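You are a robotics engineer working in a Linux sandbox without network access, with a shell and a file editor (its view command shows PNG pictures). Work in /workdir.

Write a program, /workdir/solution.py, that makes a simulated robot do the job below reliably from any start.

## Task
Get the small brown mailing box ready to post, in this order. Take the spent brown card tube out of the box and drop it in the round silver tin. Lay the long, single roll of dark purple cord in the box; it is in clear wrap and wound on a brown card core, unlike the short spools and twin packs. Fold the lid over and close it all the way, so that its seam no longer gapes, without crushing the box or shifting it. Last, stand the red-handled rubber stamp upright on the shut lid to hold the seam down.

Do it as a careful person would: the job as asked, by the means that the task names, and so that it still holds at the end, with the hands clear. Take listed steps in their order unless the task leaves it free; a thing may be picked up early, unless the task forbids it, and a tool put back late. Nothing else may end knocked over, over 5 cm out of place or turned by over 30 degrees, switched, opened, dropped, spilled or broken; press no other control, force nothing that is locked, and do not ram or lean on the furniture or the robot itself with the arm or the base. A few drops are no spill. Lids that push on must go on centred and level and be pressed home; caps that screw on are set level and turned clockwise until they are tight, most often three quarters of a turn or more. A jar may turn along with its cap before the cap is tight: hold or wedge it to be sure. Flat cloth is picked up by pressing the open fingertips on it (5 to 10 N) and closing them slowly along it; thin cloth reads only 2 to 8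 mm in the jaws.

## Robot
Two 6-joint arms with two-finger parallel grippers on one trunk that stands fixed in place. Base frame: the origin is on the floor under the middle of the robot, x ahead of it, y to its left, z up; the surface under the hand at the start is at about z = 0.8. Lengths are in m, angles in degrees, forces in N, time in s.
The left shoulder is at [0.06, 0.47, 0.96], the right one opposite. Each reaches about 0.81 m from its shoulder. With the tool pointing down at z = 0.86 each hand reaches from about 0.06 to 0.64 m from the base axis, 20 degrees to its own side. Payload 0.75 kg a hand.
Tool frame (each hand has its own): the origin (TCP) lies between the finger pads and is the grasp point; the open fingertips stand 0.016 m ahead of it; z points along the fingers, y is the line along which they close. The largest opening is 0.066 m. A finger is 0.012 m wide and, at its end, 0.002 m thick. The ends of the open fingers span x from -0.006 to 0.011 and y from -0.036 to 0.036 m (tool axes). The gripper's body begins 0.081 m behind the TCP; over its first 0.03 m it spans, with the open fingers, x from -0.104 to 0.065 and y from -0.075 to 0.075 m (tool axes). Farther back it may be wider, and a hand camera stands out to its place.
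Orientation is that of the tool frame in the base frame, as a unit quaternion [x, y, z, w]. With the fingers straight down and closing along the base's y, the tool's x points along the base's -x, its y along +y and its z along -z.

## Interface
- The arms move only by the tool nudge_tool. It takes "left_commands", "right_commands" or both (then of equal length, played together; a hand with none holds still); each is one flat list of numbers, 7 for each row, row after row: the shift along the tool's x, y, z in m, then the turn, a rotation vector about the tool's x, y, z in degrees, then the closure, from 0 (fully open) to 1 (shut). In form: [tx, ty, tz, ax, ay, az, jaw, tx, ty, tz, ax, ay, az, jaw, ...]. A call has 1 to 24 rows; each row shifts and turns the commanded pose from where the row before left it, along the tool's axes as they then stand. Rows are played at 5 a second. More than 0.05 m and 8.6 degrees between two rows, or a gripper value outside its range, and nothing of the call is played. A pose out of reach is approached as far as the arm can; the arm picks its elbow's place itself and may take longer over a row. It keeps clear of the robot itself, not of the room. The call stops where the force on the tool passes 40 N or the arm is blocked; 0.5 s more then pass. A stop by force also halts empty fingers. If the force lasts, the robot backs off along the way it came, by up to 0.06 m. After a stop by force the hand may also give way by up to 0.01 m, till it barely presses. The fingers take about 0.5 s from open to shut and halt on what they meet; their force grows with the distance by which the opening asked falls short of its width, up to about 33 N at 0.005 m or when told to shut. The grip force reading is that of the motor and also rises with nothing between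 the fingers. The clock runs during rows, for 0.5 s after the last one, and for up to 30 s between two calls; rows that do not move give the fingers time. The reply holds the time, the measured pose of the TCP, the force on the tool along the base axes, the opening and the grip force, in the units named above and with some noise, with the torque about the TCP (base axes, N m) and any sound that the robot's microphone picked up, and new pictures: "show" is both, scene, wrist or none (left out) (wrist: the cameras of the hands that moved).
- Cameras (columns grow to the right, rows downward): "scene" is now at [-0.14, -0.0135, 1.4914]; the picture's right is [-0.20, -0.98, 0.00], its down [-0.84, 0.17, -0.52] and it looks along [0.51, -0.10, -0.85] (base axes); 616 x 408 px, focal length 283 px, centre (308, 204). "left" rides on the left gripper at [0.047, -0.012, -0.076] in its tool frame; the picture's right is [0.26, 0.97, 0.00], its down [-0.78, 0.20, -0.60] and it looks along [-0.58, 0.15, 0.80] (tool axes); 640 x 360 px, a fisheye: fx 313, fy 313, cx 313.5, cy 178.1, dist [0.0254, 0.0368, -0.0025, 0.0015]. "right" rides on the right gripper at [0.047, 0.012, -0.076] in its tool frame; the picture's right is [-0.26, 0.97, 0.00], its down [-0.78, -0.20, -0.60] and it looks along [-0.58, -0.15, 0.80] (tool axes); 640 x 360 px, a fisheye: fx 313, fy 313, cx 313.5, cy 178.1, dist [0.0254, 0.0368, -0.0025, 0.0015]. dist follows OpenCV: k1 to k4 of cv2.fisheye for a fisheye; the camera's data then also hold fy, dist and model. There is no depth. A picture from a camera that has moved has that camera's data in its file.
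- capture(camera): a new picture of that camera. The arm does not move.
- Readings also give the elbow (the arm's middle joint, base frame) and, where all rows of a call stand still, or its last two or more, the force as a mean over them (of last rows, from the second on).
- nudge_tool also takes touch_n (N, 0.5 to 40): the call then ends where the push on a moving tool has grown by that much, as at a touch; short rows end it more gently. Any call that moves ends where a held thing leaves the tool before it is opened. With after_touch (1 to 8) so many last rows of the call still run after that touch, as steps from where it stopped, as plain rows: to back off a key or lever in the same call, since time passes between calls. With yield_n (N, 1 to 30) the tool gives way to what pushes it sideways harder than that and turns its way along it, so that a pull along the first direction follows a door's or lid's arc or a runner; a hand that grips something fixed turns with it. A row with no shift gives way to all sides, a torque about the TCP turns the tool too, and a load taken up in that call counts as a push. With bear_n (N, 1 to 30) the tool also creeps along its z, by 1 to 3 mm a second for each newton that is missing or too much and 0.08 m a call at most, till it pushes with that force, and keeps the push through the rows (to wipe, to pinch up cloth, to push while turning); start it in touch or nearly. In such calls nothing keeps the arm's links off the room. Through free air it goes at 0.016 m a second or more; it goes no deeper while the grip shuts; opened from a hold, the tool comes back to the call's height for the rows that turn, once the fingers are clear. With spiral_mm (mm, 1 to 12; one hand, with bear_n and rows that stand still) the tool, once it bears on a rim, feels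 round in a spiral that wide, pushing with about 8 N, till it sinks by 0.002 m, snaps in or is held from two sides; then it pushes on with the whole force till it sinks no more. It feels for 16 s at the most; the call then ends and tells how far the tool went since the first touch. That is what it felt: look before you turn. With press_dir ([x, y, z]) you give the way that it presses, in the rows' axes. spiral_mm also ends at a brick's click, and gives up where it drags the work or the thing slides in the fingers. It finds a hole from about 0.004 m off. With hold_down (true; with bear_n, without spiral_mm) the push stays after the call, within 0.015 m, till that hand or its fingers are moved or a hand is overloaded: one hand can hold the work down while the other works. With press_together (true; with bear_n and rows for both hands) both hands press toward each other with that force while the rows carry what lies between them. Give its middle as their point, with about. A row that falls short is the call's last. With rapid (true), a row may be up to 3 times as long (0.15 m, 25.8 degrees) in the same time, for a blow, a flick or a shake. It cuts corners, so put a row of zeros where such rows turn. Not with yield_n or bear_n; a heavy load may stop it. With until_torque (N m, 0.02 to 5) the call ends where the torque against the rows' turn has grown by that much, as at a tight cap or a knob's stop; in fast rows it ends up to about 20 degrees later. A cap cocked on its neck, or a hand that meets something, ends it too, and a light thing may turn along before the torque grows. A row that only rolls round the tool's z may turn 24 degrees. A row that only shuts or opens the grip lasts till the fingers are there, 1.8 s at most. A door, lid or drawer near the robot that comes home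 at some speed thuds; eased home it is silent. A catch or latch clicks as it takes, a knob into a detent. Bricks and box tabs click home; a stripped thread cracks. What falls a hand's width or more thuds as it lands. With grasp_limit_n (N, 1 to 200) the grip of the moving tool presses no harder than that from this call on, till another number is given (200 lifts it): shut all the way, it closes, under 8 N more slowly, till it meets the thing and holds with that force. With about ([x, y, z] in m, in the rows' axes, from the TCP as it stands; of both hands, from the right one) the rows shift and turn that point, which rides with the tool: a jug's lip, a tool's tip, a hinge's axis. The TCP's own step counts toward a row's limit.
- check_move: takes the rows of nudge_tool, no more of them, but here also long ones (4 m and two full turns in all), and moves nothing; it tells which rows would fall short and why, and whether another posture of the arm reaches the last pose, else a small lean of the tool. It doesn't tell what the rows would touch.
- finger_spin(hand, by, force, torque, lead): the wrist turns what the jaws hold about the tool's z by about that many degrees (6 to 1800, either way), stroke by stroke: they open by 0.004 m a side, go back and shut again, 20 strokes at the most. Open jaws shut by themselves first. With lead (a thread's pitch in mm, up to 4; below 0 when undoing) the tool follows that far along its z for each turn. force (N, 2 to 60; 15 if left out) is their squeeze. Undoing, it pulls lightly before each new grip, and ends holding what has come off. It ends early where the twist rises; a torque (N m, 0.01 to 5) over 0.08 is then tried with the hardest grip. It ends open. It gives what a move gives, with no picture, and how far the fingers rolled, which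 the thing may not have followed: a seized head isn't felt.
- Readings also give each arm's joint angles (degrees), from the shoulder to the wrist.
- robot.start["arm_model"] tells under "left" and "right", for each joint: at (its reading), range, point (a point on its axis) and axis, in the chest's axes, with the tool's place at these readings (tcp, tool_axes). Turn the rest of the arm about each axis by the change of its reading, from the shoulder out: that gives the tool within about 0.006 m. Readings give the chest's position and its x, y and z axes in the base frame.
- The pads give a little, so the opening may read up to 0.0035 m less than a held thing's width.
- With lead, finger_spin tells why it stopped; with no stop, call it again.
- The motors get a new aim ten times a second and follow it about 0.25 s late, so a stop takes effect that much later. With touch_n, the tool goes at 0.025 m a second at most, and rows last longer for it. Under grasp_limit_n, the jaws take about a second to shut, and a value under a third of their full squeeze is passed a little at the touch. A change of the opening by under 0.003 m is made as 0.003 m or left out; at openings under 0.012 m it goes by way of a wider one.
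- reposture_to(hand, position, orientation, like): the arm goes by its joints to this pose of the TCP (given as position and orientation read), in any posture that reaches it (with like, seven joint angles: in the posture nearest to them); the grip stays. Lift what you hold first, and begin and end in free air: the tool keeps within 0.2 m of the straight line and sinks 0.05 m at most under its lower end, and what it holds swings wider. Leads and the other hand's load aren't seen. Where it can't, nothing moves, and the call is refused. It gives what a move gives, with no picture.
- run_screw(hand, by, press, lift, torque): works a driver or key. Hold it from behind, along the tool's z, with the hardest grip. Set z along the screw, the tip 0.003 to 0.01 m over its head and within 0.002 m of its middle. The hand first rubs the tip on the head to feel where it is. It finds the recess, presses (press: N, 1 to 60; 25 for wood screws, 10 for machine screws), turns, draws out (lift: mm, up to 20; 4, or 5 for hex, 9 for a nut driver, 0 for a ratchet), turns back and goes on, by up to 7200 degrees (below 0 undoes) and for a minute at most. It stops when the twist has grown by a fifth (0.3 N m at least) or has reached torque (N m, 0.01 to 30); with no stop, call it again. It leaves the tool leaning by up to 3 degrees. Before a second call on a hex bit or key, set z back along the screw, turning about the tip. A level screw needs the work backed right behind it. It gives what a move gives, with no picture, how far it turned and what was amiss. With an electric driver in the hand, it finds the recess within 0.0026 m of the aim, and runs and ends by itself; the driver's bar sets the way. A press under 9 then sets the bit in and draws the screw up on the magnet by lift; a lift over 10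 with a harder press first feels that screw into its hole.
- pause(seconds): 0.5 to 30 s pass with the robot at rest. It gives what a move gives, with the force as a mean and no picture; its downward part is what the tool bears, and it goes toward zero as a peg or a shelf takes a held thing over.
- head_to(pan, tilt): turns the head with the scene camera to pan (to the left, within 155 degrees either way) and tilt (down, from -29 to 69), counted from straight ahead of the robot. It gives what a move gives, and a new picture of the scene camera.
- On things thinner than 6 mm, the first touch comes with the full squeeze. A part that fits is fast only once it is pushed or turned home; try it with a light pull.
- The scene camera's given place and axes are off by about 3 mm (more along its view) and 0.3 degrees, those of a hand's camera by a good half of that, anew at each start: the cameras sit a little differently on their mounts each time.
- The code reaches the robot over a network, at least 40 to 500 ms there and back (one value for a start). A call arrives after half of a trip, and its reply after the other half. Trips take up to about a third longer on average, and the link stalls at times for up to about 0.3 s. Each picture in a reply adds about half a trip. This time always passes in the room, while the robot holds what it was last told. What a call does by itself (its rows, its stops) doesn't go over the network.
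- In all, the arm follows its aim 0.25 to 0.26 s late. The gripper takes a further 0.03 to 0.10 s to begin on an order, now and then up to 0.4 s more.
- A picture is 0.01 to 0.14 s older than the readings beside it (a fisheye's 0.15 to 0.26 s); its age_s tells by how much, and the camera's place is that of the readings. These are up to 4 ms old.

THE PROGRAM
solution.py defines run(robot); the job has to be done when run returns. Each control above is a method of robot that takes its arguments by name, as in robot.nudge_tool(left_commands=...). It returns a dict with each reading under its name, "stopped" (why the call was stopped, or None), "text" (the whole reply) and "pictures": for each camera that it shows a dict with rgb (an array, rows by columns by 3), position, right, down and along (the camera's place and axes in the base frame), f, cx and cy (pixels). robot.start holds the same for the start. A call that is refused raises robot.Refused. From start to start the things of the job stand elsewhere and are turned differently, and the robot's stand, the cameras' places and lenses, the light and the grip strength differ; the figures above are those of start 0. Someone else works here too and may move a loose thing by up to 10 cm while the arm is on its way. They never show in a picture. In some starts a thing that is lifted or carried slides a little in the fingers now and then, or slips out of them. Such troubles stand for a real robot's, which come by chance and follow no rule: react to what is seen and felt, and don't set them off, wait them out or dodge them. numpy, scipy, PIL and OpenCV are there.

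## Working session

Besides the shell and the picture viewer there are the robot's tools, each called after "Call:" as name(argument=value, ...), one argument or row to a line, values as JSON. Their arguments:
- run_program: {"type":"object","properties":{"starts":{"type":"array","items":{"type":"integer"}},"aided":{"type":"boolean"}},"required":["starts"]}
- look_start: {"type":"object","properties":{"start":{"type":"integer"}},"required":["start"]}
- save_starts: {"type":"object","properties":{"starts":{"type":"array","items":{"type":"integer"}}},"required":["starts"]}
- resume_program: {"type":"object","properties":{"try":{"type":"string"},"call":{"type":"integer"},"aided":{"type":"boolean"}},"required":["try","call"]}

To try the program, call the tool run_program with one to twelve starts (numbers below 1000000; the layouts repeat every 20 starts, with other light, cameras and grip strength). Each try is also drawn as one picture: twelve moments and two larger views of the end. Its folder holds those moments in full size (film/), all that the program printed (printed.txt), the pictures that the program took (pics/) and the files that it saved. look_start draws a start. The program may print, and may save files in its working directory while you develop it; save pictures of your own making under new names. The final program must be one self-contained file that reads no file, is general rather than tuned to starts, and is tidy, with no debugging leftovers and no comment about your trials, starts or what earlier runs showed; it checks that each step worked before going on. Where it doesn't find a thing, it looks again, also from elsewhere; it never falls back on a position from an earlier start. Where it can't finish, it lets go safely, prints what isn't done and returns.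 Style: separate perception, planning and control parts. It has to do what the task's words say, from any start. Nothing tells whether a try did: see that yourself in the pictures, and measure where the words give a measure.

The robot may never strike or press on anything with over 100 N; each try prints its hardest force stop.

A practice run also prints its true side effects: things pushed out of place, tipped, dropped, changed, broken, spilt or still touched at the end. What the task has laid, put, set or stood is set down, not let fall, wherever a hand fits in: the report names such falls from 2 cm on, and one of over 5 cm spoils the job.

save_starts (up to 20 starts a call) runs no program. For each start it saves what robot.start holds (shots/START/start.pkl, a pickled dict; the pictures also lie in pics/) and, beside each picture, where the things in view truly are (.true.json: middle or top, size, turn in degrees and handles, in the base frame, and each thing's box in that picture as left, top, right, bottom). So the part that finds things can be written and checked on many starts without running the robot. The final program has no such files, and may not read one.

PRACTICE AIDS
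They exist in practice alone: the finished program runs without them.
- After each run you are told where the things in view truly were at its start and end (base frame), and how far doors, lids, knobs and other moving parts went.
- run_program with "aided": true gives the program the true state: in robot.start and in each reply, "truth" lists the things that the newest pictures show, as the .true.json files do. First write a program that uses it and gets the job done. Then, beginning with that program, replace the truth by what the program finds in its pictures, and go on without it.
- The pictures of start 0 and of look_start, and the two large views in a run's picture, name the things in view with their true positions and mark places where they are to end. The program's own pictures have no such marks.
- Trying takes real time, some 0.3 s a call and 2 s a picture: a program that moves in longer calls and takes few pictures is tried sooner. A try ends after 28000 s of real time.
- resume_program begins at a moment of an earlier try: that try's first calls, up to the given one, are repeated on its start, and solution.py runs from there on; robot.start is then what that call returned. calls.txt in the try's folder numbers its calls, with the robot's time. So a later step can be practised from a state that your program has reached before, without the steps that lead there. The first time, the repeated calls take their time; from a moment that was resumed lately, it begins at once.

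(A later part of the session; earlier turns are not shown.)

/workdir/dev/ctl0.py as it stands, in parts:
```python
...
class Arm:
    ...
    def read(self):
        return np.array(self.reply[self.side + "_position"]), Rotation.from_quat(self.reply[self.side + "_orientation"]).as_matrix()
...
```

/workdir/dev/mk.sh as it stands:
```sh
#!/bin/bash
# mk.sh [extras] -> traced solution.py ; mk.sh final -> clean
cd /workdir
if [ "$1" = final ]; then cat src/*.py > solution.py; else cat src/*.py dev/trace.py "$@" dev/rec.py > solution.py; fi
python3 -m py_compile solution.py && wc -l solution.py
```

Call:
run_program(
  starts=[324,325,326,327,328,329,330,331,332,333,334,335],
  aided=false,
)

```text
start 324: the program ran to its end; ended at 257 s after 95 calls; force stops 0; side effects: none; picture: runs/070_start324/film.png
truly, at the start (base frame, m): spent card core middle [0.39, 0.0, 0.825], turned -90.0 degrees; scrap tin top [0.445, -0.243, 0.804], turned 166.0 degrees; wrapped purple cone middle [0.444, 0.176, 0.815], turned -90.0 degrees; mailing box top [0.39, 0.0, 0.804], turned 90.0 degrees; mailing box lid middle [0.318, 0.0, 0.901], turned to 110.0 degrees (shut 0.0, open 115.0); rubber stamp middle [0.368, -0.342, 0.839], turned -89.0 degrees; mailing box top top [0.314, 0.0, 0.905], turned 90.0 degrees; kraft mailing box middle [0.39, 0.0, 0.821], turned 90.0 degrees; scrap tin middle [0.445, -0.243, 0.825], turned 166.0 degrees; whale-fall blue cord spool middle [0.603, 0.089, 0.922], turned -90.0 degrees; prussian blue cord spool middle [0.603, 0.118, 0.922], turned -90.0 degrees; jade blue cord spool middle [0.603, 0.059, 0.922], turned -90.0 degrees; iceland blue cord spool middle [0.603, 0.148, 0.922], turned -90.0 degrees; kraft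 sample tray middle [0.62, 0.08, 0.944], turned -90.0 degrees; moonlight blue cord spool middle [0.632, 0.088, 0.956], turned -90.0 degrees; wave blue cord spool middle [0.632, 0.118, 0.956], turned -90.0 degrees
truly, at the end (base frame, m): spent card core middle [0.439, -0.245, 0.825], turned 180.0 degrees; scrap tin top [0.445, -0.243, 0.804], turned 166.0 degrees; mailing box lid middle [0.399, 0.0, 0.842], turned to -0.0 degrees (shut 0.0, open 115.0); rubber stamp middle [0.408, 0.003, 0.883], turned -58.0 degrees; mailing box top top [0.405, 0.0, 0.844], turned 90.0 degrees; sponge middle [0.32, -0.6, 0.816]; scrap tin middle [0.445, -0.243, 0.825], turned 166.0 degrees; spray bottle trigger middle [0.388, -0.807, 1.025], turned to -0.0 degrees (shut 0.0, open 20.0); empty bobbin middle [0.535, 0.545, 0.822], turned 110.0 degrees; wrapped ivory spool middle [0.554, 0.443, 0.814], turned 46.0 degrees; wrapped coral spool middle [0.538, 0.336, 0.814], turned 72.0 degrees; red cord sample sachet middle [0.55, -0.565, 0.801], turned -86.0 degrees; wrapped lilac spool middle [0.527, 0.291, 0.814], turned 174.0 degrees; blue cord cone middle [0.605, 0.5, 0.862], turned -90.0 degrees; green cord sample sachet middle [0.54, -0.645, 0.801], turned -96.0 degrees; blossom twin pack middle [0.585, 0.389, 0.814], turned -52.0 degrees
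truly, parts that move: mailing box lid turns from 0 (shut) to 115 (open) degrees: 110 at the start, -0 to 110.1 on the way, -0 at the end; bench scale tare button slides from 0 (shut) to 2 (open) mm: -0 at the start, -0 to -0 on the way, -0 at the end; spray bottle trigger turns from 0 (shut) to 20 (open) degrees: -0 at the start, -0 to -0 on the way, -0 at the end; printer power switch turns from -12 (shut) to 12 (open) degrees: -12 at the start, -12 to -12 on the way, -12 at the end
The box is ready to post.

start 325: the program ran to its end; ended at 235 s after 88 calls; force stops 0; side effects: none; picture: runs/070_start325/film.png
truly, at the start (base frame, m): spent card core middle [0.39, 0.1, 0.825], turned -90.0 degrees; scrap tin top [0.412, -0.088, 0.804], turned -139.0 degrees; wrapped purple cone middle [0.444, 0.276, 0.815], turned -90.0 degrees; mailing box top [0.39, 0.1, 0.804], turned 90.0 degrees; mailing box lid middle [0.318, 0.1, 0.901], turned to 110.0 degrees (shut 0.0, open 115.0); rubber stamp middle [0.3, -0.183, 0.839], turned 72.0 degrees; mailing box top top [0.314, 0.1, 0.905], turned 90.0 degrees; scrap tin middle [0.412, -0.088, 0.825], turned -139.0 degrees; iceland blue cord spool middle [0.603, 0.248, 0.922], turned -90.0 degrees; prussian blue cord spool middle [0.603, 0.218, 0.922], turned -90.0 degrees; kraft mailing box middle [0.39, 0.1, 0.821], turned 90.0 degrees; whale-fall blue cord spool middle [0.603, 0.189, 0.922], turned -90.0 degrees; sea blue cord spool middle [0.632, 0.247, 0.956], turned -90.0 degrees; wave blue cord spool middle [0.632, 0.218, 0.956], turned -90.0 degrees; jade blue cord spool middle [0.603, 0.159, 0.922], turned -90.0 degrees; moonlight blue cord spool middle [0.632, 0.188, 0.956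], turned -90.0 degrees
truly, at the end (base frame, m): spent card core middle [0.417, -0.093, 0.825], turned -42.0 degrees; scrap tin top [0.412, -0.088, 0.804], turned -139.0 degrees; mailing box top [0.39, 0.099, 0.804], turned 90.0 degrees; mailing box lid middle [0.4, 0.099, 0.842], turned to -0.0 degrees (shut 0.0, open 115.0); rubber stamp middle [0.415, 0.096, 0.883], turned 72.0 degrees; mailing box top top [0.405, 0.099, 0.844], turned 90.0 degrees; sponge middle [0.32, -0.5, 0.816]; spray bottle trigger middle [0.388, -0.707, 1.025], turned to -0.0 degrees (shut 0.0, open 20.0); spray bottle middle [0.42, -0.725, 0.935], turned -30.0 degrees; wrapped lilac spool middle [0.527, 0.391, 0.814], turned 174.0 degrees; wrapped coral spool middle [0.538, 0.436, 0.814], turned 72.0 degrees; red cord sample sachet middle [0.55, -0.465, 0.801], turned -86.0 degrees; green cord sample sachet middle [0.54, -0.545, 0.801], turned -96.0 degrees; wrapped ivory spool middle [0.554, 0.543, 0.814], turned 46.0 degrees; empty bobbin middle [0.535, 0.645, 0.822], turned 110.0 degrees; blossom twin pack middle [0.585, 0.489, 0.814], turned -52.0 degrees
truly, parts that move: mailing box lid turns from 0 (shut) to 115 (open) degrees: 110 at the start, -0 to 110.3 on the way, -0 at the end; bench scale tare button slides from 0 (shut) to 2 (open) mm: -0 at the start, -0 to -0 on the way, -0 at the end; spray bottle trigger turns from 0 (shut) to 20 (open) degrees: -0 at the start, -0 to -0 on the way, -0 at the end
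The box is ready to post.

start 326: the program ran to its end; ended at 265 s after 101 calls; force stops 0; side effects: none; picture: runs/070_start326/film.png
truly, at the start (base frame, m): spent card core middle [0.39, 0.0, 0.825], turned -90.0 degrees; scrap tin top [0.44, -0.137, 0.804], turned 20.0 degrees; wrapped purple cone middle [0.444, 0.176, 0.815], turned -90.0 degrees; mailing box top [0.39, 0.0, 0.804], turned 90.0 degrees; mailing box lid middle [0.318, 0.0, 0.901], turned to 110.0 degrees (shut 0.0, open 115.0); rubber stamp middle [0.296, -0.259, 0.839], turned -105.0 degrees; mailing box top top [0.314, 0.0, 0.905], turned 90.0 degrees; kraft mailing box middle [0.39, 0.0, 0.821], turned 90.0 degrees; scrap tin middle [0.44, -0.137, 0.825], turned 20.0 degrees; whale-fall blue cord spool middle [0.603, 0.089, 0.922], turned -90.0 degrees; jade blue cord spool middle [0.603, 0.059, 0.922], turned -90.0 degrees; prussian blue cord spool middle [0.603, 0.118, 0.922], turned -90.0 degrees; iceland blue cord spool middle [0.603, 0.148, 0.922], turned -90.0 degrees; kraft sample tray middle [0.62, 0.08, 0.944], turned -90.0 degrees; moonlight blue cord spool middle [0.632, 0.088, 0.956], turned -90.0 degrees; wave blue cord spool middle [0.632, 0.118, 0.956], turned -90.0 degrees
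truly, at the end (base frame, m): spent card core middle [0.436, -0.138, 0.825], turned -77.0 degrees; scrap tin top [0.44, -0.137, 0.804], turned 20.0 degrees; wrapped purple cone middle [0.388, 0.003, 0.818], turned 179.0 degrees; mailing box top [0.391, 0.001, 0.804], turned 90.0 degrees; mailing box lid middle [0.4, 0.001, 0.842], turned to -0.0 degrees (shut 0.0, open 115.0); rubber stamp middle [0.414, 0.004, 0.883], turned -90.0 degrees; mailing box top top [0.406, 0.001, 0.844], turned 90.0 degrees; sponge middle [0.32, -0.6, 0.816]; wrapped ivory spool middle [0.554, 0.444, 0.814], turned 46.0 degrees; wrapped coral spool middle [0.538, 0.336, 0.814], turned 72.0 degrees; wrapped lilac spool middle [0.527, 0.292, 0.814], turned 174.0 degrees; red cord sample sachet middle [0.55, -0.565, 0.801], turned -86.0 degrees; blue cord cone middle [0.605, 0.5, 0.862], turned -90.0 degrees; blossom twin pack middle [0.585, 0.389, 0.814], turned -52.0 degrees; bench scale tare button middle [0.544, -0.255, 0.819], slid to -0.0 (shut 0.0, open 0.002); green cord sample sachet middle [0.54, -0.645, 0.801], turned -96.0 degrees
truly, parts that move: mailing box lid turns from 0 (shut) to 115 (open) degrees: 110 at the start, -0 to 110.1 on the way, -0 at the end; bench scale tare button slides from 0 (shut) to 2 (open) mm: -0 at the start, -0 to -0 on the way, -0 at the end; spray bottle trigger turns from 0 (shut) to 20 (open) degrees: -0 at the start, -0 to -0 on the way, -0 at the end
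! 73 None ['heard: thud']
The box is ready to post.

start 327: the program ran to its end; ended at 238 s after 93 calls; force stops 0; side effects: none; picture: runs/070_start327/film.png
truly, at the start (base frame, m): scrap tin top [0.407, -0.234, 0.804], turned 25.0 degrees; wrapped purple cone middle [0.444, 0.176, 0.815], turned -90.0 degrees; mailing box lid middle [0.318, 0.0, 0.901], turned to 110.0 degrees (shut 0.0, open 115.0); rubber stamp middle [0.313, -0.305, 0.839], turned 134.0 degrees; mailing box top top [0.314, 0.0, 0.905], turned 90.0 degrees; kraft mailing box middle [0.39, 0.0, 0.821], turned 90.0 degrees; scrap tin middle [0.407, -0.234, 0.825], turned 25.0 degrees; whale-fall blue cord spool middle [0.603, 0.089, 0.922], turned -90.0 degrees; prussian blue cord spool middle [0.603, 0.118, 0.922], turned -90.0 degrees; jade blue cord spool middle [0.603, 0.059, 0.922], turned -90.0 degrees; iceland blue cord spool middle [0.603, 0.148, 0.922], turned -90.0 degrees; moonlight blue cord spool middle [0.632, 0.088, 0.956], turned -90.0 degrees; wave blue cord spool middle [0.632, 0.118, 0.956], turned -90.0 degrees; kraft sample tray middle [0.62, 0.08, 0.944], turned -90.0 degrees; sea blue cord spool middle [0.632, 0.147, 0.956], turned -90.0 degrees; navy twin pack middle [0.562, -0.06, 0.814], turned -93.0 degrees
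truly, at the end (base frame, m): spent card core middle [0.401, -0.236, 0.825], turned -180.0 degrees; scrap tin top [0.407, -0.234, 0.804], turned 25.0 degrees; wrapped purple cone middle [0.392, 0.004, 0.818], turned -179.0 degrees; mailing box top [0.392, 0.001, 0.804], turned 90.0 degrees; mailing box lid middle [0.401, 0.001, 0.842], turned to -0.0 degrees (shut 0.0, open 115.0); rubber stamp middle [0.412, 0.002, 0.883], turned 163.0 degrees; mailing box top top [0.407, 0.001, 0.844], turned 90.0 degrees; sponge middle [0.32, -0.6, 0.816]; scrap tin middle [0.407, -0.234, 0.825], turned 25.0 degrees; wrapped ivory spool middle [0.554, 0.444, 0.814], turned 46.0 degrees; wrapped coral spool middle [0.538, 0.336, 0.814], turned 72.0 degrees; wrapped lilac spool middle [0.527, 0.292, 0.814], turned 174.0 degrees; blue cord cone middle [0.605, 0.5, 0.862], turned -90.0 degrees; red cord sample sachet middle [0.55, -0.565, 0.801], turned -86.0 degrees; blossom twin pack middle [0.585, 0.389, 0.814], turned -52.0 degrees; green cord sample sachet middle [0.54, -0.645, 0.801], turned -96.0 degrees
truly, parts that move: mailing box lid turns from 0 (shut) to 115 (open) degrees: 110 at the start, -0 to 110.1 on the way, -0 at the end; bench scale tare button slides from 0 (shut) to 2 (open) mm: -0 at the start, -0 to -0 on the way, -0 at the end; spray bottle trigger turns from 0 (shut) to 20 (open) degrees: -0 at the start, -0 to -0 on the way, -0 at the end
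The box is ready to post.

start 328: the program ran to its end; ended at 229 s after 95 calls; force stops 0; side effects: none; picture: runs/070_start328/film.png
truly, at the start (base frame, m): spent card core middle [0.39, 0.1, 0.825], turned -90.0 degrees; scrap tin top [0.444, -0.169, 0.804], turned 177.0 degrees; wrapped purple cone middle [0.444, 0.276, 0.815], turned -90.0 degrees; mailing box top [0.39, 0.1, 0.804], turned 90.0 degrees; mailing box lid middle [0.318, 0.1, 0.901], turned to 110.0 degrees (shut 0.0, open 115.0); rubber stamp middle [0.266, -0.222, 0.839], turned 49.0 degrees; mailing box top top [0.314, 0.1, 0.905], turned 90.0 degrees; kraft mailing box middle [0.39, 0.1, 0.821], turned 90.0 degrees; scrap tin middle [0.444, -0.169, 0.825], turned 177.0 degrees; whale-fall blue cord spool middle [0.603, 0.189, 0.922], turned -90.0 degrees; jade blue cord spool middle [0.603, 0.159, 0.922], turned -90.0 degrees; prussian blue cord spool middle [0.603, 0.218, 0.922], turned -90.0 degrees; iceland blue cord spool middle [0.603, 0.248, 0.922], turned -90.0 degrees; kraft sample tray middle [0.62, 0.18, 0.944], turned -90.0 degrees; moonlight blue cord spool middle [0.632, 0.188, 0.956], turned -90.0 degrees; wave blue cord spool middle [0.632, 0.218, 0.956], turned -90.0 degrees
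truly, at the end (base frame, m): spent card core middle [0.433, -0.173, 0.825], turned -154.0 degrees; scrap tin top [0.444, -0.169, 0.804], turned 177.0 degrees; mailing box top [0.391, 0.099, 0.804], turned 90.0 degrees; mailing box lid middle [0.4, 0.099, 0.842], turned to -0.0 degrees (shut 0.0, open 115.0); rubber stamp middle [0.41, 0.103, 0.883], turned 169.0 degrees; mailing box top top [0.406, 0.099, 0.844], turned 90.0 degrees; sponge middle [0.32, -0.5, 0.816]; spray bottle trigger middle [0.388, -0.707, 1.025], turned to -0.0 degrees (shut 0.0, open 20.0); spray bottle middle [0.42, -0.725, 0.935], turned -30.0 degrees; wrapped lilac spool middle [0.527, 0.392, 0.814], turned 174.0 degrees; wrapped coral spool middle [0.538, 0.436, 0.814], turned 72.0 degrees; red cord sample sachet middle [0.55, -0.465, 0.801], turned -86.0 degrees; green cord sample sachet middle [0.54, -0.545, 0.801], turned -96.0 degrees; wrapped ivory spool middle [0.554, 0.544, 0.814], turned 46.0 degrees; scrap tin middle [0.444, -0.169, 0.825], turned 177.0 degrees; blossom twin pack middle [0.585, 0.489, 0.814], turned -52.0 degrees
truly, parts that move: mailing box lid turns from 0 (shut) to 115 (open) degrees: 110 at the start, -0 to 110.1 on the way, -0 at the end; bench scale tare button slides from 0 (shut) to 2 (open) mm: -0 at the start, -0 to -0 on the way, -0 at the end; spray bottle trigger turns from 0 (shut) to 20 (open) degrees: -0 at the start, -0 to -0 on the way, -0 at the end
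The box is ready to post.

start 329: the program ran to its end; ended at 233 s after 90 calls; force stops 0; side effects: none; picture: runs/070_start329/film.png
truly, at the start (base frame, m): spent card core middle [0.39, 0.1, 0.825], turned -90.0 degrees; scrap tin top [0.448, -0.101, 0.804], turned 16.0 degrees; wrapped purple cone middle [0.444, 0.276, 0.815], turned -90.0 degrees; mailing box top [0.39, 0.1, 0.804], turned 90.0 degrees; mailing box lid middle [0.318, 0.1, 0.901], turned to 110.0 degrees (shut 0.0, open 115.0); rubber stamp middle [0.288, -0.133, 0.839], turned 130.0 degrees; mailing box top top [0.314, 0.1, 0.905], turned 90.0 degrees; kraft mailing box middle [0.39, 0.1, 0.821], turned 90.0 degrees; scrap tin middle [0.448, -0.101, 0.825], turned 16.0 degrees; prussian blue cord spool middle [0.603, 0.218, 0.922], turned -90.0 degrees; iceland blue cord spool middle [0.603, 0.248, 0.922], turned -90.0 degrees; whale-fall blue cord spool middle [0.603, 0.189, 0.922], turned -90.0 degrees; jade blue cord spool middle [0.603, 0.159, 0.922], turned -90.0 degrees; wave blue cord spool middle [0.632, 0.218, 0.956], turned -90.0 degrees; sea blue cord spool middle [0.632, 0.247, 0.956], turned -90.0 degrees; moonlight blue cord spool middle [0.632, 0.188, 0.956], turned -90.0 degrees
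truly, at the end (base frame, m): spent card core middle [0.442, -0.106, 0.825], turned -151.0 degrees; scrap tin top [0.448, -0.101, 0.804], turned 16.0 degrees; mailing box top [0.394, 0.098, 0.804], turned 90.0 degrees; mailing box lid middle [0.403, 0.098, 0.842], turned to -0.0 degrees (shut 0.0, open 115.0); rubber stamp middle [0.414, 0.093, 0.883], turned 159.0 degrees; mailing box top top [0.409, 0.098, 0.844], turned 90.0 degrees; sponge middle [0.32, -0.5, 0.816]; spray bottle trigger middle [0.388, -0.707, 1.025], turned to -0.0 degrees (shut 0.0, open 20.0); spray bottle middle [0.42, -0.725, 0.935], turned -30.0 degrees; wrapped lilac spool middle [0.527, 0.391, 0.814], turned 174.0 degrees; wrapped coral spool middle [0.538, 0.436, 0.814], turned 72.0 degrees; red cord sample sachet middle [0.55, -0.465, 0.801], turned -86.0 degrees; green cord sample sachet middle [0.54, -0.545, 0.801], turned -96.0 degrees; wrapped ivory spool middle [0.554, 0.543, 0.814], turned 46.0 degrees; blossom twin pack middle [0.585, 0.489, 0.814], turned -52.0 degrees; yellow cord sample sachet middle [0.55, -0.625, 0.801], turned -81.0 degrees
truly, parts that move: mailing box lid turns from 0 (shut) to 115 (open) degrees: 110 at the start, -0 to 110.1 on the way, -0 at the end; bench scale tare button slides from 0 (shut) to 2 (open) mm: -0 at the start, -0 to -0 on the way, -0 at the end; spray bottle trigger turns from 0 (shut) to 20 (open) degrees: -0 at the start, -0 to -0 on the way, -0 at the end
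The box is ready to post.

start 330: the program ran to its end; ended at 243 s after 92 calls; force stops 0; side effects: none; picture: runs/070_start330/film.png
truly, at the start (base frame, m): spent card core middle [0.39, 0.1, 0.825], turned -90.0 degrees; scrap tin top [0.442, -0.182, 0.804], turned 84.0 degrees; wrapped purple cone middle [0.444, 0.276, 0.815], turned -90.0 degrees; mailing box top [0.39, 0.1, 0.804], turned 90.0 degrees; mailing box lid middle [0.318, 0.1, 0.901], turned to 110.0 degrees (shut 0.0, open 115.0); rubber stamp middle [0.381, -0.069, 0.839], turned 18.0 degrees; mailing box top top [0.314, 0.1, 0.905], turned 90.0 degrees; kraft mailing box middle [0.39, 0.1, 0.821], turned 90.0 degrees; scrap tin middle [0.442, -0.182, 0.825], turned 84.0 degrees; jade blue cord spool middle [0.603, 0.159, 0.922], turned -90.0 degrees; whale-fall blue cord spool middle [0.603, 0.189, 0.922], turned -90.0 degrees; prussian blue cord spool middle [0.603, 0.218, 0.922], turned -90.0 degrees; iceland blue cord spool middle [0.603, 0.248, 0.922], turned -90.0 degrees; kraft sample tray middle [0.62, 0.18, 0.944], turned -90.0 degrees; moonlight blue cord spool middle [0.632, 0.188, 0.956], turned -90.0 degrees; wave blue cord spool middle [0.632, 0.218, 0.956], turned -90.0 degrees
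truly, at the end (base frame, m): spent card core middle [0.45, -0.177, 0.826], turned -173.0 degrees; mailing box top [0.39, 0.1, 0.804], turned 90.0 degrees; mailing box lid middle [0.399, 0.1, 0.842], turned to -0.0 degrees (shut 0.0, open 115.0); rubber stamp middle [0.412, 0.096, 0.883], turned 33.0 degrees; mailing box top top [0.405, 0.1, 0.844], turned 90.0 degrees; sponge middle [0.32, -0.5, 0.816]; spray bottle trigger middle [0.388, -0.707, 1.025], turned to -0.0 degrees (shut 0.0, open 20.0); spray bottle middle [0.42, -0.725, 0.935], turned -30.0 degrees; wrapped lilac spool middle [0.527, 0.391, 0.814], turned 174.0 degrees; wrapped coral spool middle [0.538, 0.436, 0.814], turned 72.0 degrees; red cord sample sachet middle [0.55, -0.465, 0.801], turned -86.0 degrees; green cord sample sachet middle [0.54, -0.545, 0.801], turned -96.0 degrees; scrap tin middle [0.442, -0.182, 0.825], turned 84.0 degrees; wrapped ivory spool middle [0.554, 0.543, 0.814], turned 46.0 degrees; empty bobbin middle [0.535, 0.645, 0.822], turned 110.0 degrees; blossom twin pack middle [0.585, 0.489, 0.814], turned -52.0 degrees
truly, parts that move: mailing box lid turns from 0 (shut) to 115 (open) degrees: 110 at the start, -0 to 110.1 on the way, -0 at the end; bench scale tare button slides from 0 (shut) to 2 (open) mm: -0 at the start, -0 to -0 on the way, -0 at the end; spray bottle trigger turns from 0 (shut) to 20 (open) degrees: -0 at the start, -0 to -0 on the way, -0 at the end; printer power switch turns from -12 (shut) to 12 (open) degrees: -12 at the start, -12 to -12 on the way, -12 at the end
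The box is ready to post.

start 331: the program ran to its end; ended at 268 s after 97 calls; force stops 0; side effects: none; picture: runs/070_start331/film.png
truly, at the start (base frame, m): scrap tin top [0.374, -0.141, 0.804], turned 151.0 degrees; wrapped purple cone middle [0.444, 0.176, 0.815], turned -90.0 degrees; mailing box lid middle [0.318, 0.0, 0.901], turned to 110.0 degrees (shut 0.0, open 115.0); rubber stamp middle [0.259, -0.251, 0.839], turned -40.0 degrees; mailing box top top [0.314, 0.0, 0.905], turned 90.0 degrees; scrap tin middle [0.374, -0.141, 0.825], turned 151.0 degrees; kraft mailing box middle [0.39, 0.0, 0.821], turned 90.0 degrees; whale-fall blue cord spool middle [0.603, 0.089, 0.922], turned -90.0 degrees; prussian blue cord spool middle [0.603, 0.118, 0.922], turned -90.0 degrees; jade blue cord spool middle [0.603, 0.059, 0.922], turned -90.0 degrees; iceland blue cord spool middle [0.603, 0.148, 0.922], turned -90.0 degrees; kraft sample tray middle [0.62, 0.08, 0.944], turned -90.0 degrees; moonlight blue cord spool middle [0.632, 0.088, 0.956], turned -90.0 degrees; wave blue cord spool middle [0.632, 0.118, 0.956], turned -90.0 degrees; wrapped dusky rose spool middle [0.549, 0.158, 0.815], turned -17.0 degrees; sea blue cord spool middle [0.632, 0.147, 0.956], turned -90.0 degrees
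truly, at the end (base frame, m): spent card core middle [0.371, -0.147, 0.825], turned -167.0 degrees; scrap tin top [0.374, -0.141, 0.804], turned 151.0 degrees; wrapped purple cone middle [0.394, 0.009, 0.818], turned -179.0 degrees; mailing box top [0.394, 0.003, 0.804], turned 89.0 degrees; mailing box lid middle [0.403, 0.003, 0.842], turned to -0.0 degrees (shut 0.0, open 115.0); rubber stamp middle [0.413, 0.006, 0.883], turned -26.0 degrees; mailing box top top [0.409, 0.003, 0.844], turned 89.0 degrees; sponge middle [0.32, -0.6, 0.816]; wrapped ivory spool middle [0.554, 0.444, 0.814], turned 46.0 degrees; scrap tin middle [0.374, -0.141, 0.825], turned 151.0 degrees; wrapped coral spool middle [0.538, 0.336, 0.814], turned 72.0 degrees; wrapped lilac spool middle [0.527, 0.292, 0.814], turned 174.0 degrees; red cord sample sachet middle [0.55, -0.565, 0.801], turned -86.0 degrees; blue cord cone middle [0.605, 0.5, 0.862], turned -90.0 degrees; blossom twin pack middle [0.585, 0.389, 0.814], turned -52.0 degrees; bench scale tare button middle [0.544, -0.255, 0.819], slid to -0.0 (shut 0.0, open 0.002)
truly, parts that move: mailing box lid turns from 0 (shut) to 115 (open) degrees: 110 at the start, -0 to 110.5 on the way, -0 at the end; bench scale tare button slides from 0 (shut) to 2 (open) mm: -0 at the start, -0 to -0 on the way, -0 at the end; spray bottle trigger turns from 0 (shut) to 20 (open) degrees: -0 at the start, -0 to -0 on the way, -0 at the end
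The box is ready to post.

start 332: the program ran to its end; ended at 224 s after 93 calls; force stops 0; side effects: none; picture: runs/070_start332/film.png
truly, at the start (base frame, m): spent card core middle [0.39, 0.0, 0.825], turned -90.0 degrees; scrap tin top [0.463, -0.249, 0.804], turned 11.0 degrees; wrapped purple cone middle [0.444, 0.176, 0.815], turned -90.0 degrees; mailing box top [0.39, 0.0, 0.804], turned 90.0 degrees; mailing box lid middle [0.318, 0.0, 0.901], turned to 110.0 degrees (shut 0.0, open 115.0); rubber stamp middle [0.344, -0.172, 0.839], turned 25.0 degrees; mailing box top top [0.314, 0.0, 0.905], turned 90.0 degrees; kraft mailing box middle [0.39, 0.0, 0.821], turned 90.0 degrees; scrap tin middle [0.463, -0.249, 0.825], turned 11.0 degrees; bench scale tare button middle [0.544, -0.255, 0.819], slid to -0.0 (shut 0.0, open 0.002); jade blue cord spool middle [0.603, 0.059, 0.922], turned -90.0 degrees; whale-fall blue cord spool middle [0.603, 0.089, 0.922], turned -90.0 degrees; prussian blue cord spool middle [0.603, 0.118, 0.922], turned -90.0 degrees; iceland blue cord spool middle [0.603, 0.148, 0.922], turned -90.0 degrees; navy twin pack middle [0.562, -0.06, 0.814], turned -93.0 degrees; kraft sample tray middle [0.62, 0.08, 0.944], turned -90.0 degrees
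truly, at the end (base frame, m): spent card core middle [0.457, -0.249, 0.825], turned 180.0 degrees; scrap tin top [0.463, -0.249, 0.804], turned 11.0 degrees; mailing box top [0.393, -0.001, 0.804], turned 90.0 degrees; mailing box lid middle [0.402, -0.001, 0.842], turned to -0.0 degrees (shut 0.0, open 115.0); rubber stamp middle [0.409, 0.002, 0.883], turned 40.0 degrees; mailing box top top [0.408, -0.001, 0.844], turned 90.0 degrees; sponge middle [0.32, -0.6, 0.816]; spray bottle trigger middle [0.388, -0.807, 1.025], turned to -0.0 degrees (shut 0.0, open 20.0); scrap tin middle [0.463, -0.249, 0.825], turned 11.0 degrees; empty bobbin middle [0.535, 0.545, 0.822], turned 110.0 degrees; empty bobbin middle [0.525, 0.59, 0.822], turned 70.0 degrees; wrapped ivory spool middle [0.554, 0.443, 0.814], turned 46.0 degrees; wrapped coral spool middle [0.538, 0.336, 0.814], turned 72.0 degrees; red cord sample sachet middle [0.55, -0.565, 0.801], turned -86.0 degrees; wrapped lilac spool middle [0.527, 0.291, 0.814], turned 174.0 degrees; blue cord cone middle [0.605, 0.5, 0.862], turned -90.0 degrees
truly, parts that move: mailing box lid turns from 0 (shut) to 115 (open) degrees: 110 at the start, -0 to 114.9 on the way, -0 at the end; bench scale tare button slides from 0 (shut) to 2 (open) mm: -0 at the start, -0 to -0 on the way, -0 at the end; spray bottle trigger turns from 0 (shut) to 20 (open) degrees: -0 at the start, -0 to -0 on the way, -0 at the end
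! 65 None ['heard: thud']
The box is ready to post.

start 333: the program ran to its end; ended at 258 s after 107 calls; force stops 0; side effects: none; picture: runs/070_start333/film.png
truly, at the start (base frame, m): spent card core middle [0.39, 0.0, 0.825], turned -90.0 degrees; scrap tin top [0.463, -0.257, 0.804], turned 6.0 degrees; wrapped purple cone middle [0.444, 0.176, 0.815], turned -90.0 degrees; mailing box top [0.39, 0.0, 0.804], turned 90.0 degrees; mailing box lid middle [0.318, 0.0, 0.901], turned to 110.0 degrees (shut 0.0, open 115.0); rubber stamp middle [0.343, -0.354, 0.839], turned -114.0 degrees; mailing box top top [0.314, 0.0, 0.905], turned 90.0 degrees; kraft mailing box middle [0.39, 0.0, 0.821], turned 90.0 degrees; jade blue cord spool middle [0.603, 0.059, 0.922], turned -90.0 degrees; whale-fall blue cord spool middle [0.603, 0.089, 0.922], turned -90.0 degrees; prussian blue cord spool middle [0.603, 0.118, 0.922], turned -90.0 degrees; iceland blue cord spool middle [0.603, 0.148, 0.922], turned -90.0 degrees; scrap tin middle [0.463, -0.257, 0.825], turned 6.0 degrees; kraft sample tray middle [0.62, 0.08, 0.944], turned -90.0 degrees; moonlight blue cord spool middle [0.632, 0.088, 0.956], turned -90.0 degrees; wave blue cord spool middle [0.632, 0.118, 0.956], turned -90.0 degrees
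truly, at the end (base frame, m): spent card core middle [0.453, -0.259, 0.825], turned 179.0 degrees; scrap tin top [0.463, -0.257, 0.804], turned 6.0 degrees; wrapped purple cone middle [0.387, 0.007, 0.818], turned 180.0 degrees; mailing box top [0.394, 0.0, 0.804], turned 90.0 degrees; mailing box lid middle [0.403, 0.0, 0.842], turned to -0.0 degrees (shut 0.0, open 115.0); rubber stamp middle [0.414, 0.0, 0.883], turned -68.0 degrees; mailing box top top [0.409, 0.0, 0.844], turned 90.0 degrees; sponge middle [0.32, -0.6, 0.816]; scrap tin middle [0.463, -0.257, 0.825], turned 6.0 degrees; spray bottle trigger middle [0.388, -0.807, 1.025], turned to -0.0 degrees (shut 0.0, open 20.0); wrapped ivory spool middle [0.554, 0.443, 0.814], turned 46.0 degrees; wrapped coral spool middle [0.538, 0.336, 0.814], turned 72.0 degrees; wrapped lilac spool middle [0.527, 0.291, 0.814], turned 174.0 degrees; red cord sample sachet middle [0.55, -0.565, 0.801], turned -86.0 degrees; blue cord cone middle [0.605, 0.5, 0.862], turned -90.0 degrees; blossom twin pack middle [0.585, 0.389, 0.814], turned -52.0 degrees
truly, parts that move: mailing box lid turns from 0 (shut) to 115 (open) degrees: 110 at the start, -0 to 110.3 on the way, -0 at the end; bench scale tare button slides from 0 (shut) to 2 (open) mm: -0 at the start, -0 to -0 on the way, -0 at the end; spray bottle trigger turns from 0 (shut) to 20 (open) degrees: -0 at the start, -0 to -0 on the way, -0 at the end
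! 80 None ['heard: thud']
The box is ready to post.

start 334: the program ran to its end; ended at 247 s after 94 calls; force stops 0; side effects: none; picture: runs/070_start334/film.png
truly, at the start (base frame, m): spent card core middle [0.39, 0.0, 0.825], turned -90.0 degrees; scrap tin top [0.395, -0.237, 0.804], turned 3.0 degrees; wrapped purple cone middle [0.444, 0.176, 0.815], turned -90.0 degrees; mailing box top [0.39, 0.0, 0.804], turned 90.0 degrees; mailing box lid middle [0.318, 0.0, 0.901], turned to 110.0 degrees (shut 0.0, open 115.0); rubber stamp middle [0.451, -0.36, 0.839], turned 31.0 degrees; mailing box top top [0.314, 0.0, 0.905], turned 90.0 degrees; kraft mailing box middle [0.39, 0.0, 0.821], turned 90.0 degrees; scrap tin middle [0.395, -0.237, 0.825], turned 3.0 degrees; whale-fall blue cord spool middle [0.603, 0.089, 0.922], turned -90.0 degrees; jade blue cord spool middle [0.603, 0.059, 0.922], turned -90.0 degrees; prussian blue cord spool middle [0.603, 0.118, 0.922], turned -90.0 degrees; iceland blue cord spool middle [0.603, 0.148, 0.922], turned -90.0 degrees; kraft sample tray middle [0.62, 0.08, 0.944], turned -90.0 degrees; moonlight blue cord spool middle [0.632, 0.088, 0.956], turned -90.0 degrees; wave blue cord spool middle [0.632, 0.118, 0.956], turned -90.0 degrees
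truly, at the end (base frame, m): spent card core middle [0.386, -0.238, 0.825], turned -179.0 degrees; scrap tin top [0.393, -0.236, 0.804], turned 4.0 degrees; wrapped purple cone middle [0.388, 0.003, 0.818], turned -178.0 degrees; mailing box top [0.39, 0.003, 0.804], turned 90.0 degrees; mailing box lid middle [0.4, 0.003, 0.842], turned to -0.0 degrees (shut 0.0, open 115.0); rubber stamp middle [0.41, 0.002, 0.883], turned 77.0 degrees; mailing box top top [0.405, 0.003, 0.844], turned 90.0 degrees; sponge middle [0.32, -0.6, 0.816]; scrap tin middle [0.393, -0.236, 0.825], turned 4.0 degrees; spray bottle trigger middle [0.388, -0.807, 1.025], turned to -0.0 degrees (shut 0.0, open 20.0); empty bobbin middle [0.525, 0.59, 0.822], turned 70.0 degrees; wrapped ivory spool middle [0.554, 0.443, 0.814], turned 46.0 degrees; wrapped coral spool middle [0.538, 0.336, 0.814], turned 72.0 degrees; wrapped lilac spool middle [0.527, 0.291, 0.814], turned 174.0 degrees; red cord sample sachet middle [0.55, -0.565, 0.801], turned -86.0 degrees; blue cord cone middle [0.605, 0.5, 0.862], turned -90.0 degrees
truly, parts that move: mailing box lid turns from 0 (shut) to 115 (open) degrees: 110 at the start, -0 to 110.1 on the way, -0 at the end; spray bottle trigger turns from 0 (shut) to 20 (open) degrees: -0 at the start, -0 to -0 on the way, -0 at the end; bench scale tare button slides from 0 (shut) to 2 (open) mm: -0 at the start, -0 to -0 on the way, -0 at the end; printer power switch turns from -12 (shut) to 12 (open) degrees: -12 at the start, -12 to -12 on the way, -12 at the end; print button slides from 0 (shut) to 2 (open) mm: -0 at the start, -0 to -0 on the way, -0 at the end
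The box is ready to post.

start 335: the program ran to its end; ended at 242 s after 95 calls; force stops 0; side effects: none; picture: runs/070_start335/film.png
truly, at the start (base frame, m): spent card core middle [0.39, 0.05, 0.825], turned -90.0 degrees; scrap tin top [0.296, -0.128, 0.804], turned -77.0 degrees; wrapped purple cone middle [0.444, 0.226, 0.815], turned -90.0 degrees; mailing box top [0.39, 0.05, 0.804], turned 90.0 degrees; mailing box lid middle [0.318, 0.05, 0.901], turned to 110.0 degrees (shut 0.0, open 115.0); rubber stamp middle [0.394, -0.27, 0.839], turned 16.0 degrees; mailing box top top [0.314, 0.05, 0.905], turned 90.0 degrees; scrap tin middle [0.296, -0.128, 0.825], turned -77.0 degrees; kraft mailing box middle [0.39, 0.05, 0.821], turned 90.0 degrees; prussian blue cord spool middle [0.603, 0.168, 0.922], turned -90.0 degrees; whale-fall blue cord spool middle [0.603, 0.139, 0.922], turned -90.0 degrees; iceland blue cord spool middle [0.603, 0.198, 0.922], turned -90.0 degrees; jade blue cord spool middle [0.603, 0.109, 0.922], turned -90.0 degrees; wave blue cord spool middle [0.632, 0.168, 0.956], turned -90.0 degrees; moonlight blue cord spool middle [0.632, 0.138, 0.956], turned -90.0 degrees; sea blue cord spool middle [0.632, 0.197, 0.956], turned -90.0 degrees
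truly, at the end (base frame, m): spent card core middle [0.292, -0.138, 0.825], turned -148.0 degrees; scrap tin top [0.296, -0.128, 0.804], turned -77.0 degrees; mailing box lid middle [0.4, 0.049, 0.842], turned to -0.0 degrees (shut 0.0, open 115.0); rubber stamp middle [0.415, 0.057, 0.883], turned 61.0 degrees; mailing box top top [0.406, 0.049, 0.844], turned 90.0 degrees; sponge middle [0.32, -0.55, 0.816]; spray bottle trigger middle [0.388, -0.757, 1.025], turned to -0.0 degrees (shut 0.0, open 20.0); scrap tin middle [0.296, -0.128, 0.825], turned -77.0 degrees; wrapped coral spool middle [0.538, 0.386, 0.814], turned 72.0 degrees; wrapped lilac spool middle [0.527, 0.341, 0.814], turned 174.0 degrees; wrapped ivory spool middle [0.554, 0.493, 0.814], turned 46.0 degrees; red cord sample sachet middle [0.55, -0.515, 0.801], turned -86.0 degrees; spray bottle middle [0.42, -0.775, 0.935], turned -30.0 degrees; green cord sample sachet middle [0.54, -0.595, 0.801], turned -96.0 degrees; blossom twin pack middle [0.585, 0.439, 0.814], turned -52.0 degrees; blue cord cone middle [0.605, 0.55, 0.862], turned -90.0 degrees
truly, parts that move: mailing box lid turns from 0 (shut) to 115 (open) degrees: 110 at the start, -0 to 110.2 on the way, -0 at the end; bench scale tare button slides from 0 (shut) to 2 (open) mm: -0 at the start, -0 to -0 on the way, -0 at the end; spray bottle trigger turns from 0 (shut) to 20 (open) degrees: -0 at the start, -0 to -0 on the way, -0 at the end; printer power switch turns from -12 (shut) to 12 (open) degrees: -12 at the start, -12 to -12 on the way, -12 at the end
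The box is ready to post.
```

```bash
cd /workdir; ls; diff -r src src_070 && echo same; bash dev/mk.sh final; cp solution.py dev/final_v3.py.txt; wc solution.py; grep -n "truth\|trace\|open(\|pickle\|imwrite" solution.py | head; python3 -c "import ast;ast.parse(open('solution.py').read())"
```

```text
__pycache__
dev
pics
runs
shots
solution.py
src
src_017
src_033
src_040
src_046
src_055
src_069
src_070
start0
same
1782 solution.py
 1782 10373 87104 solution.py
```

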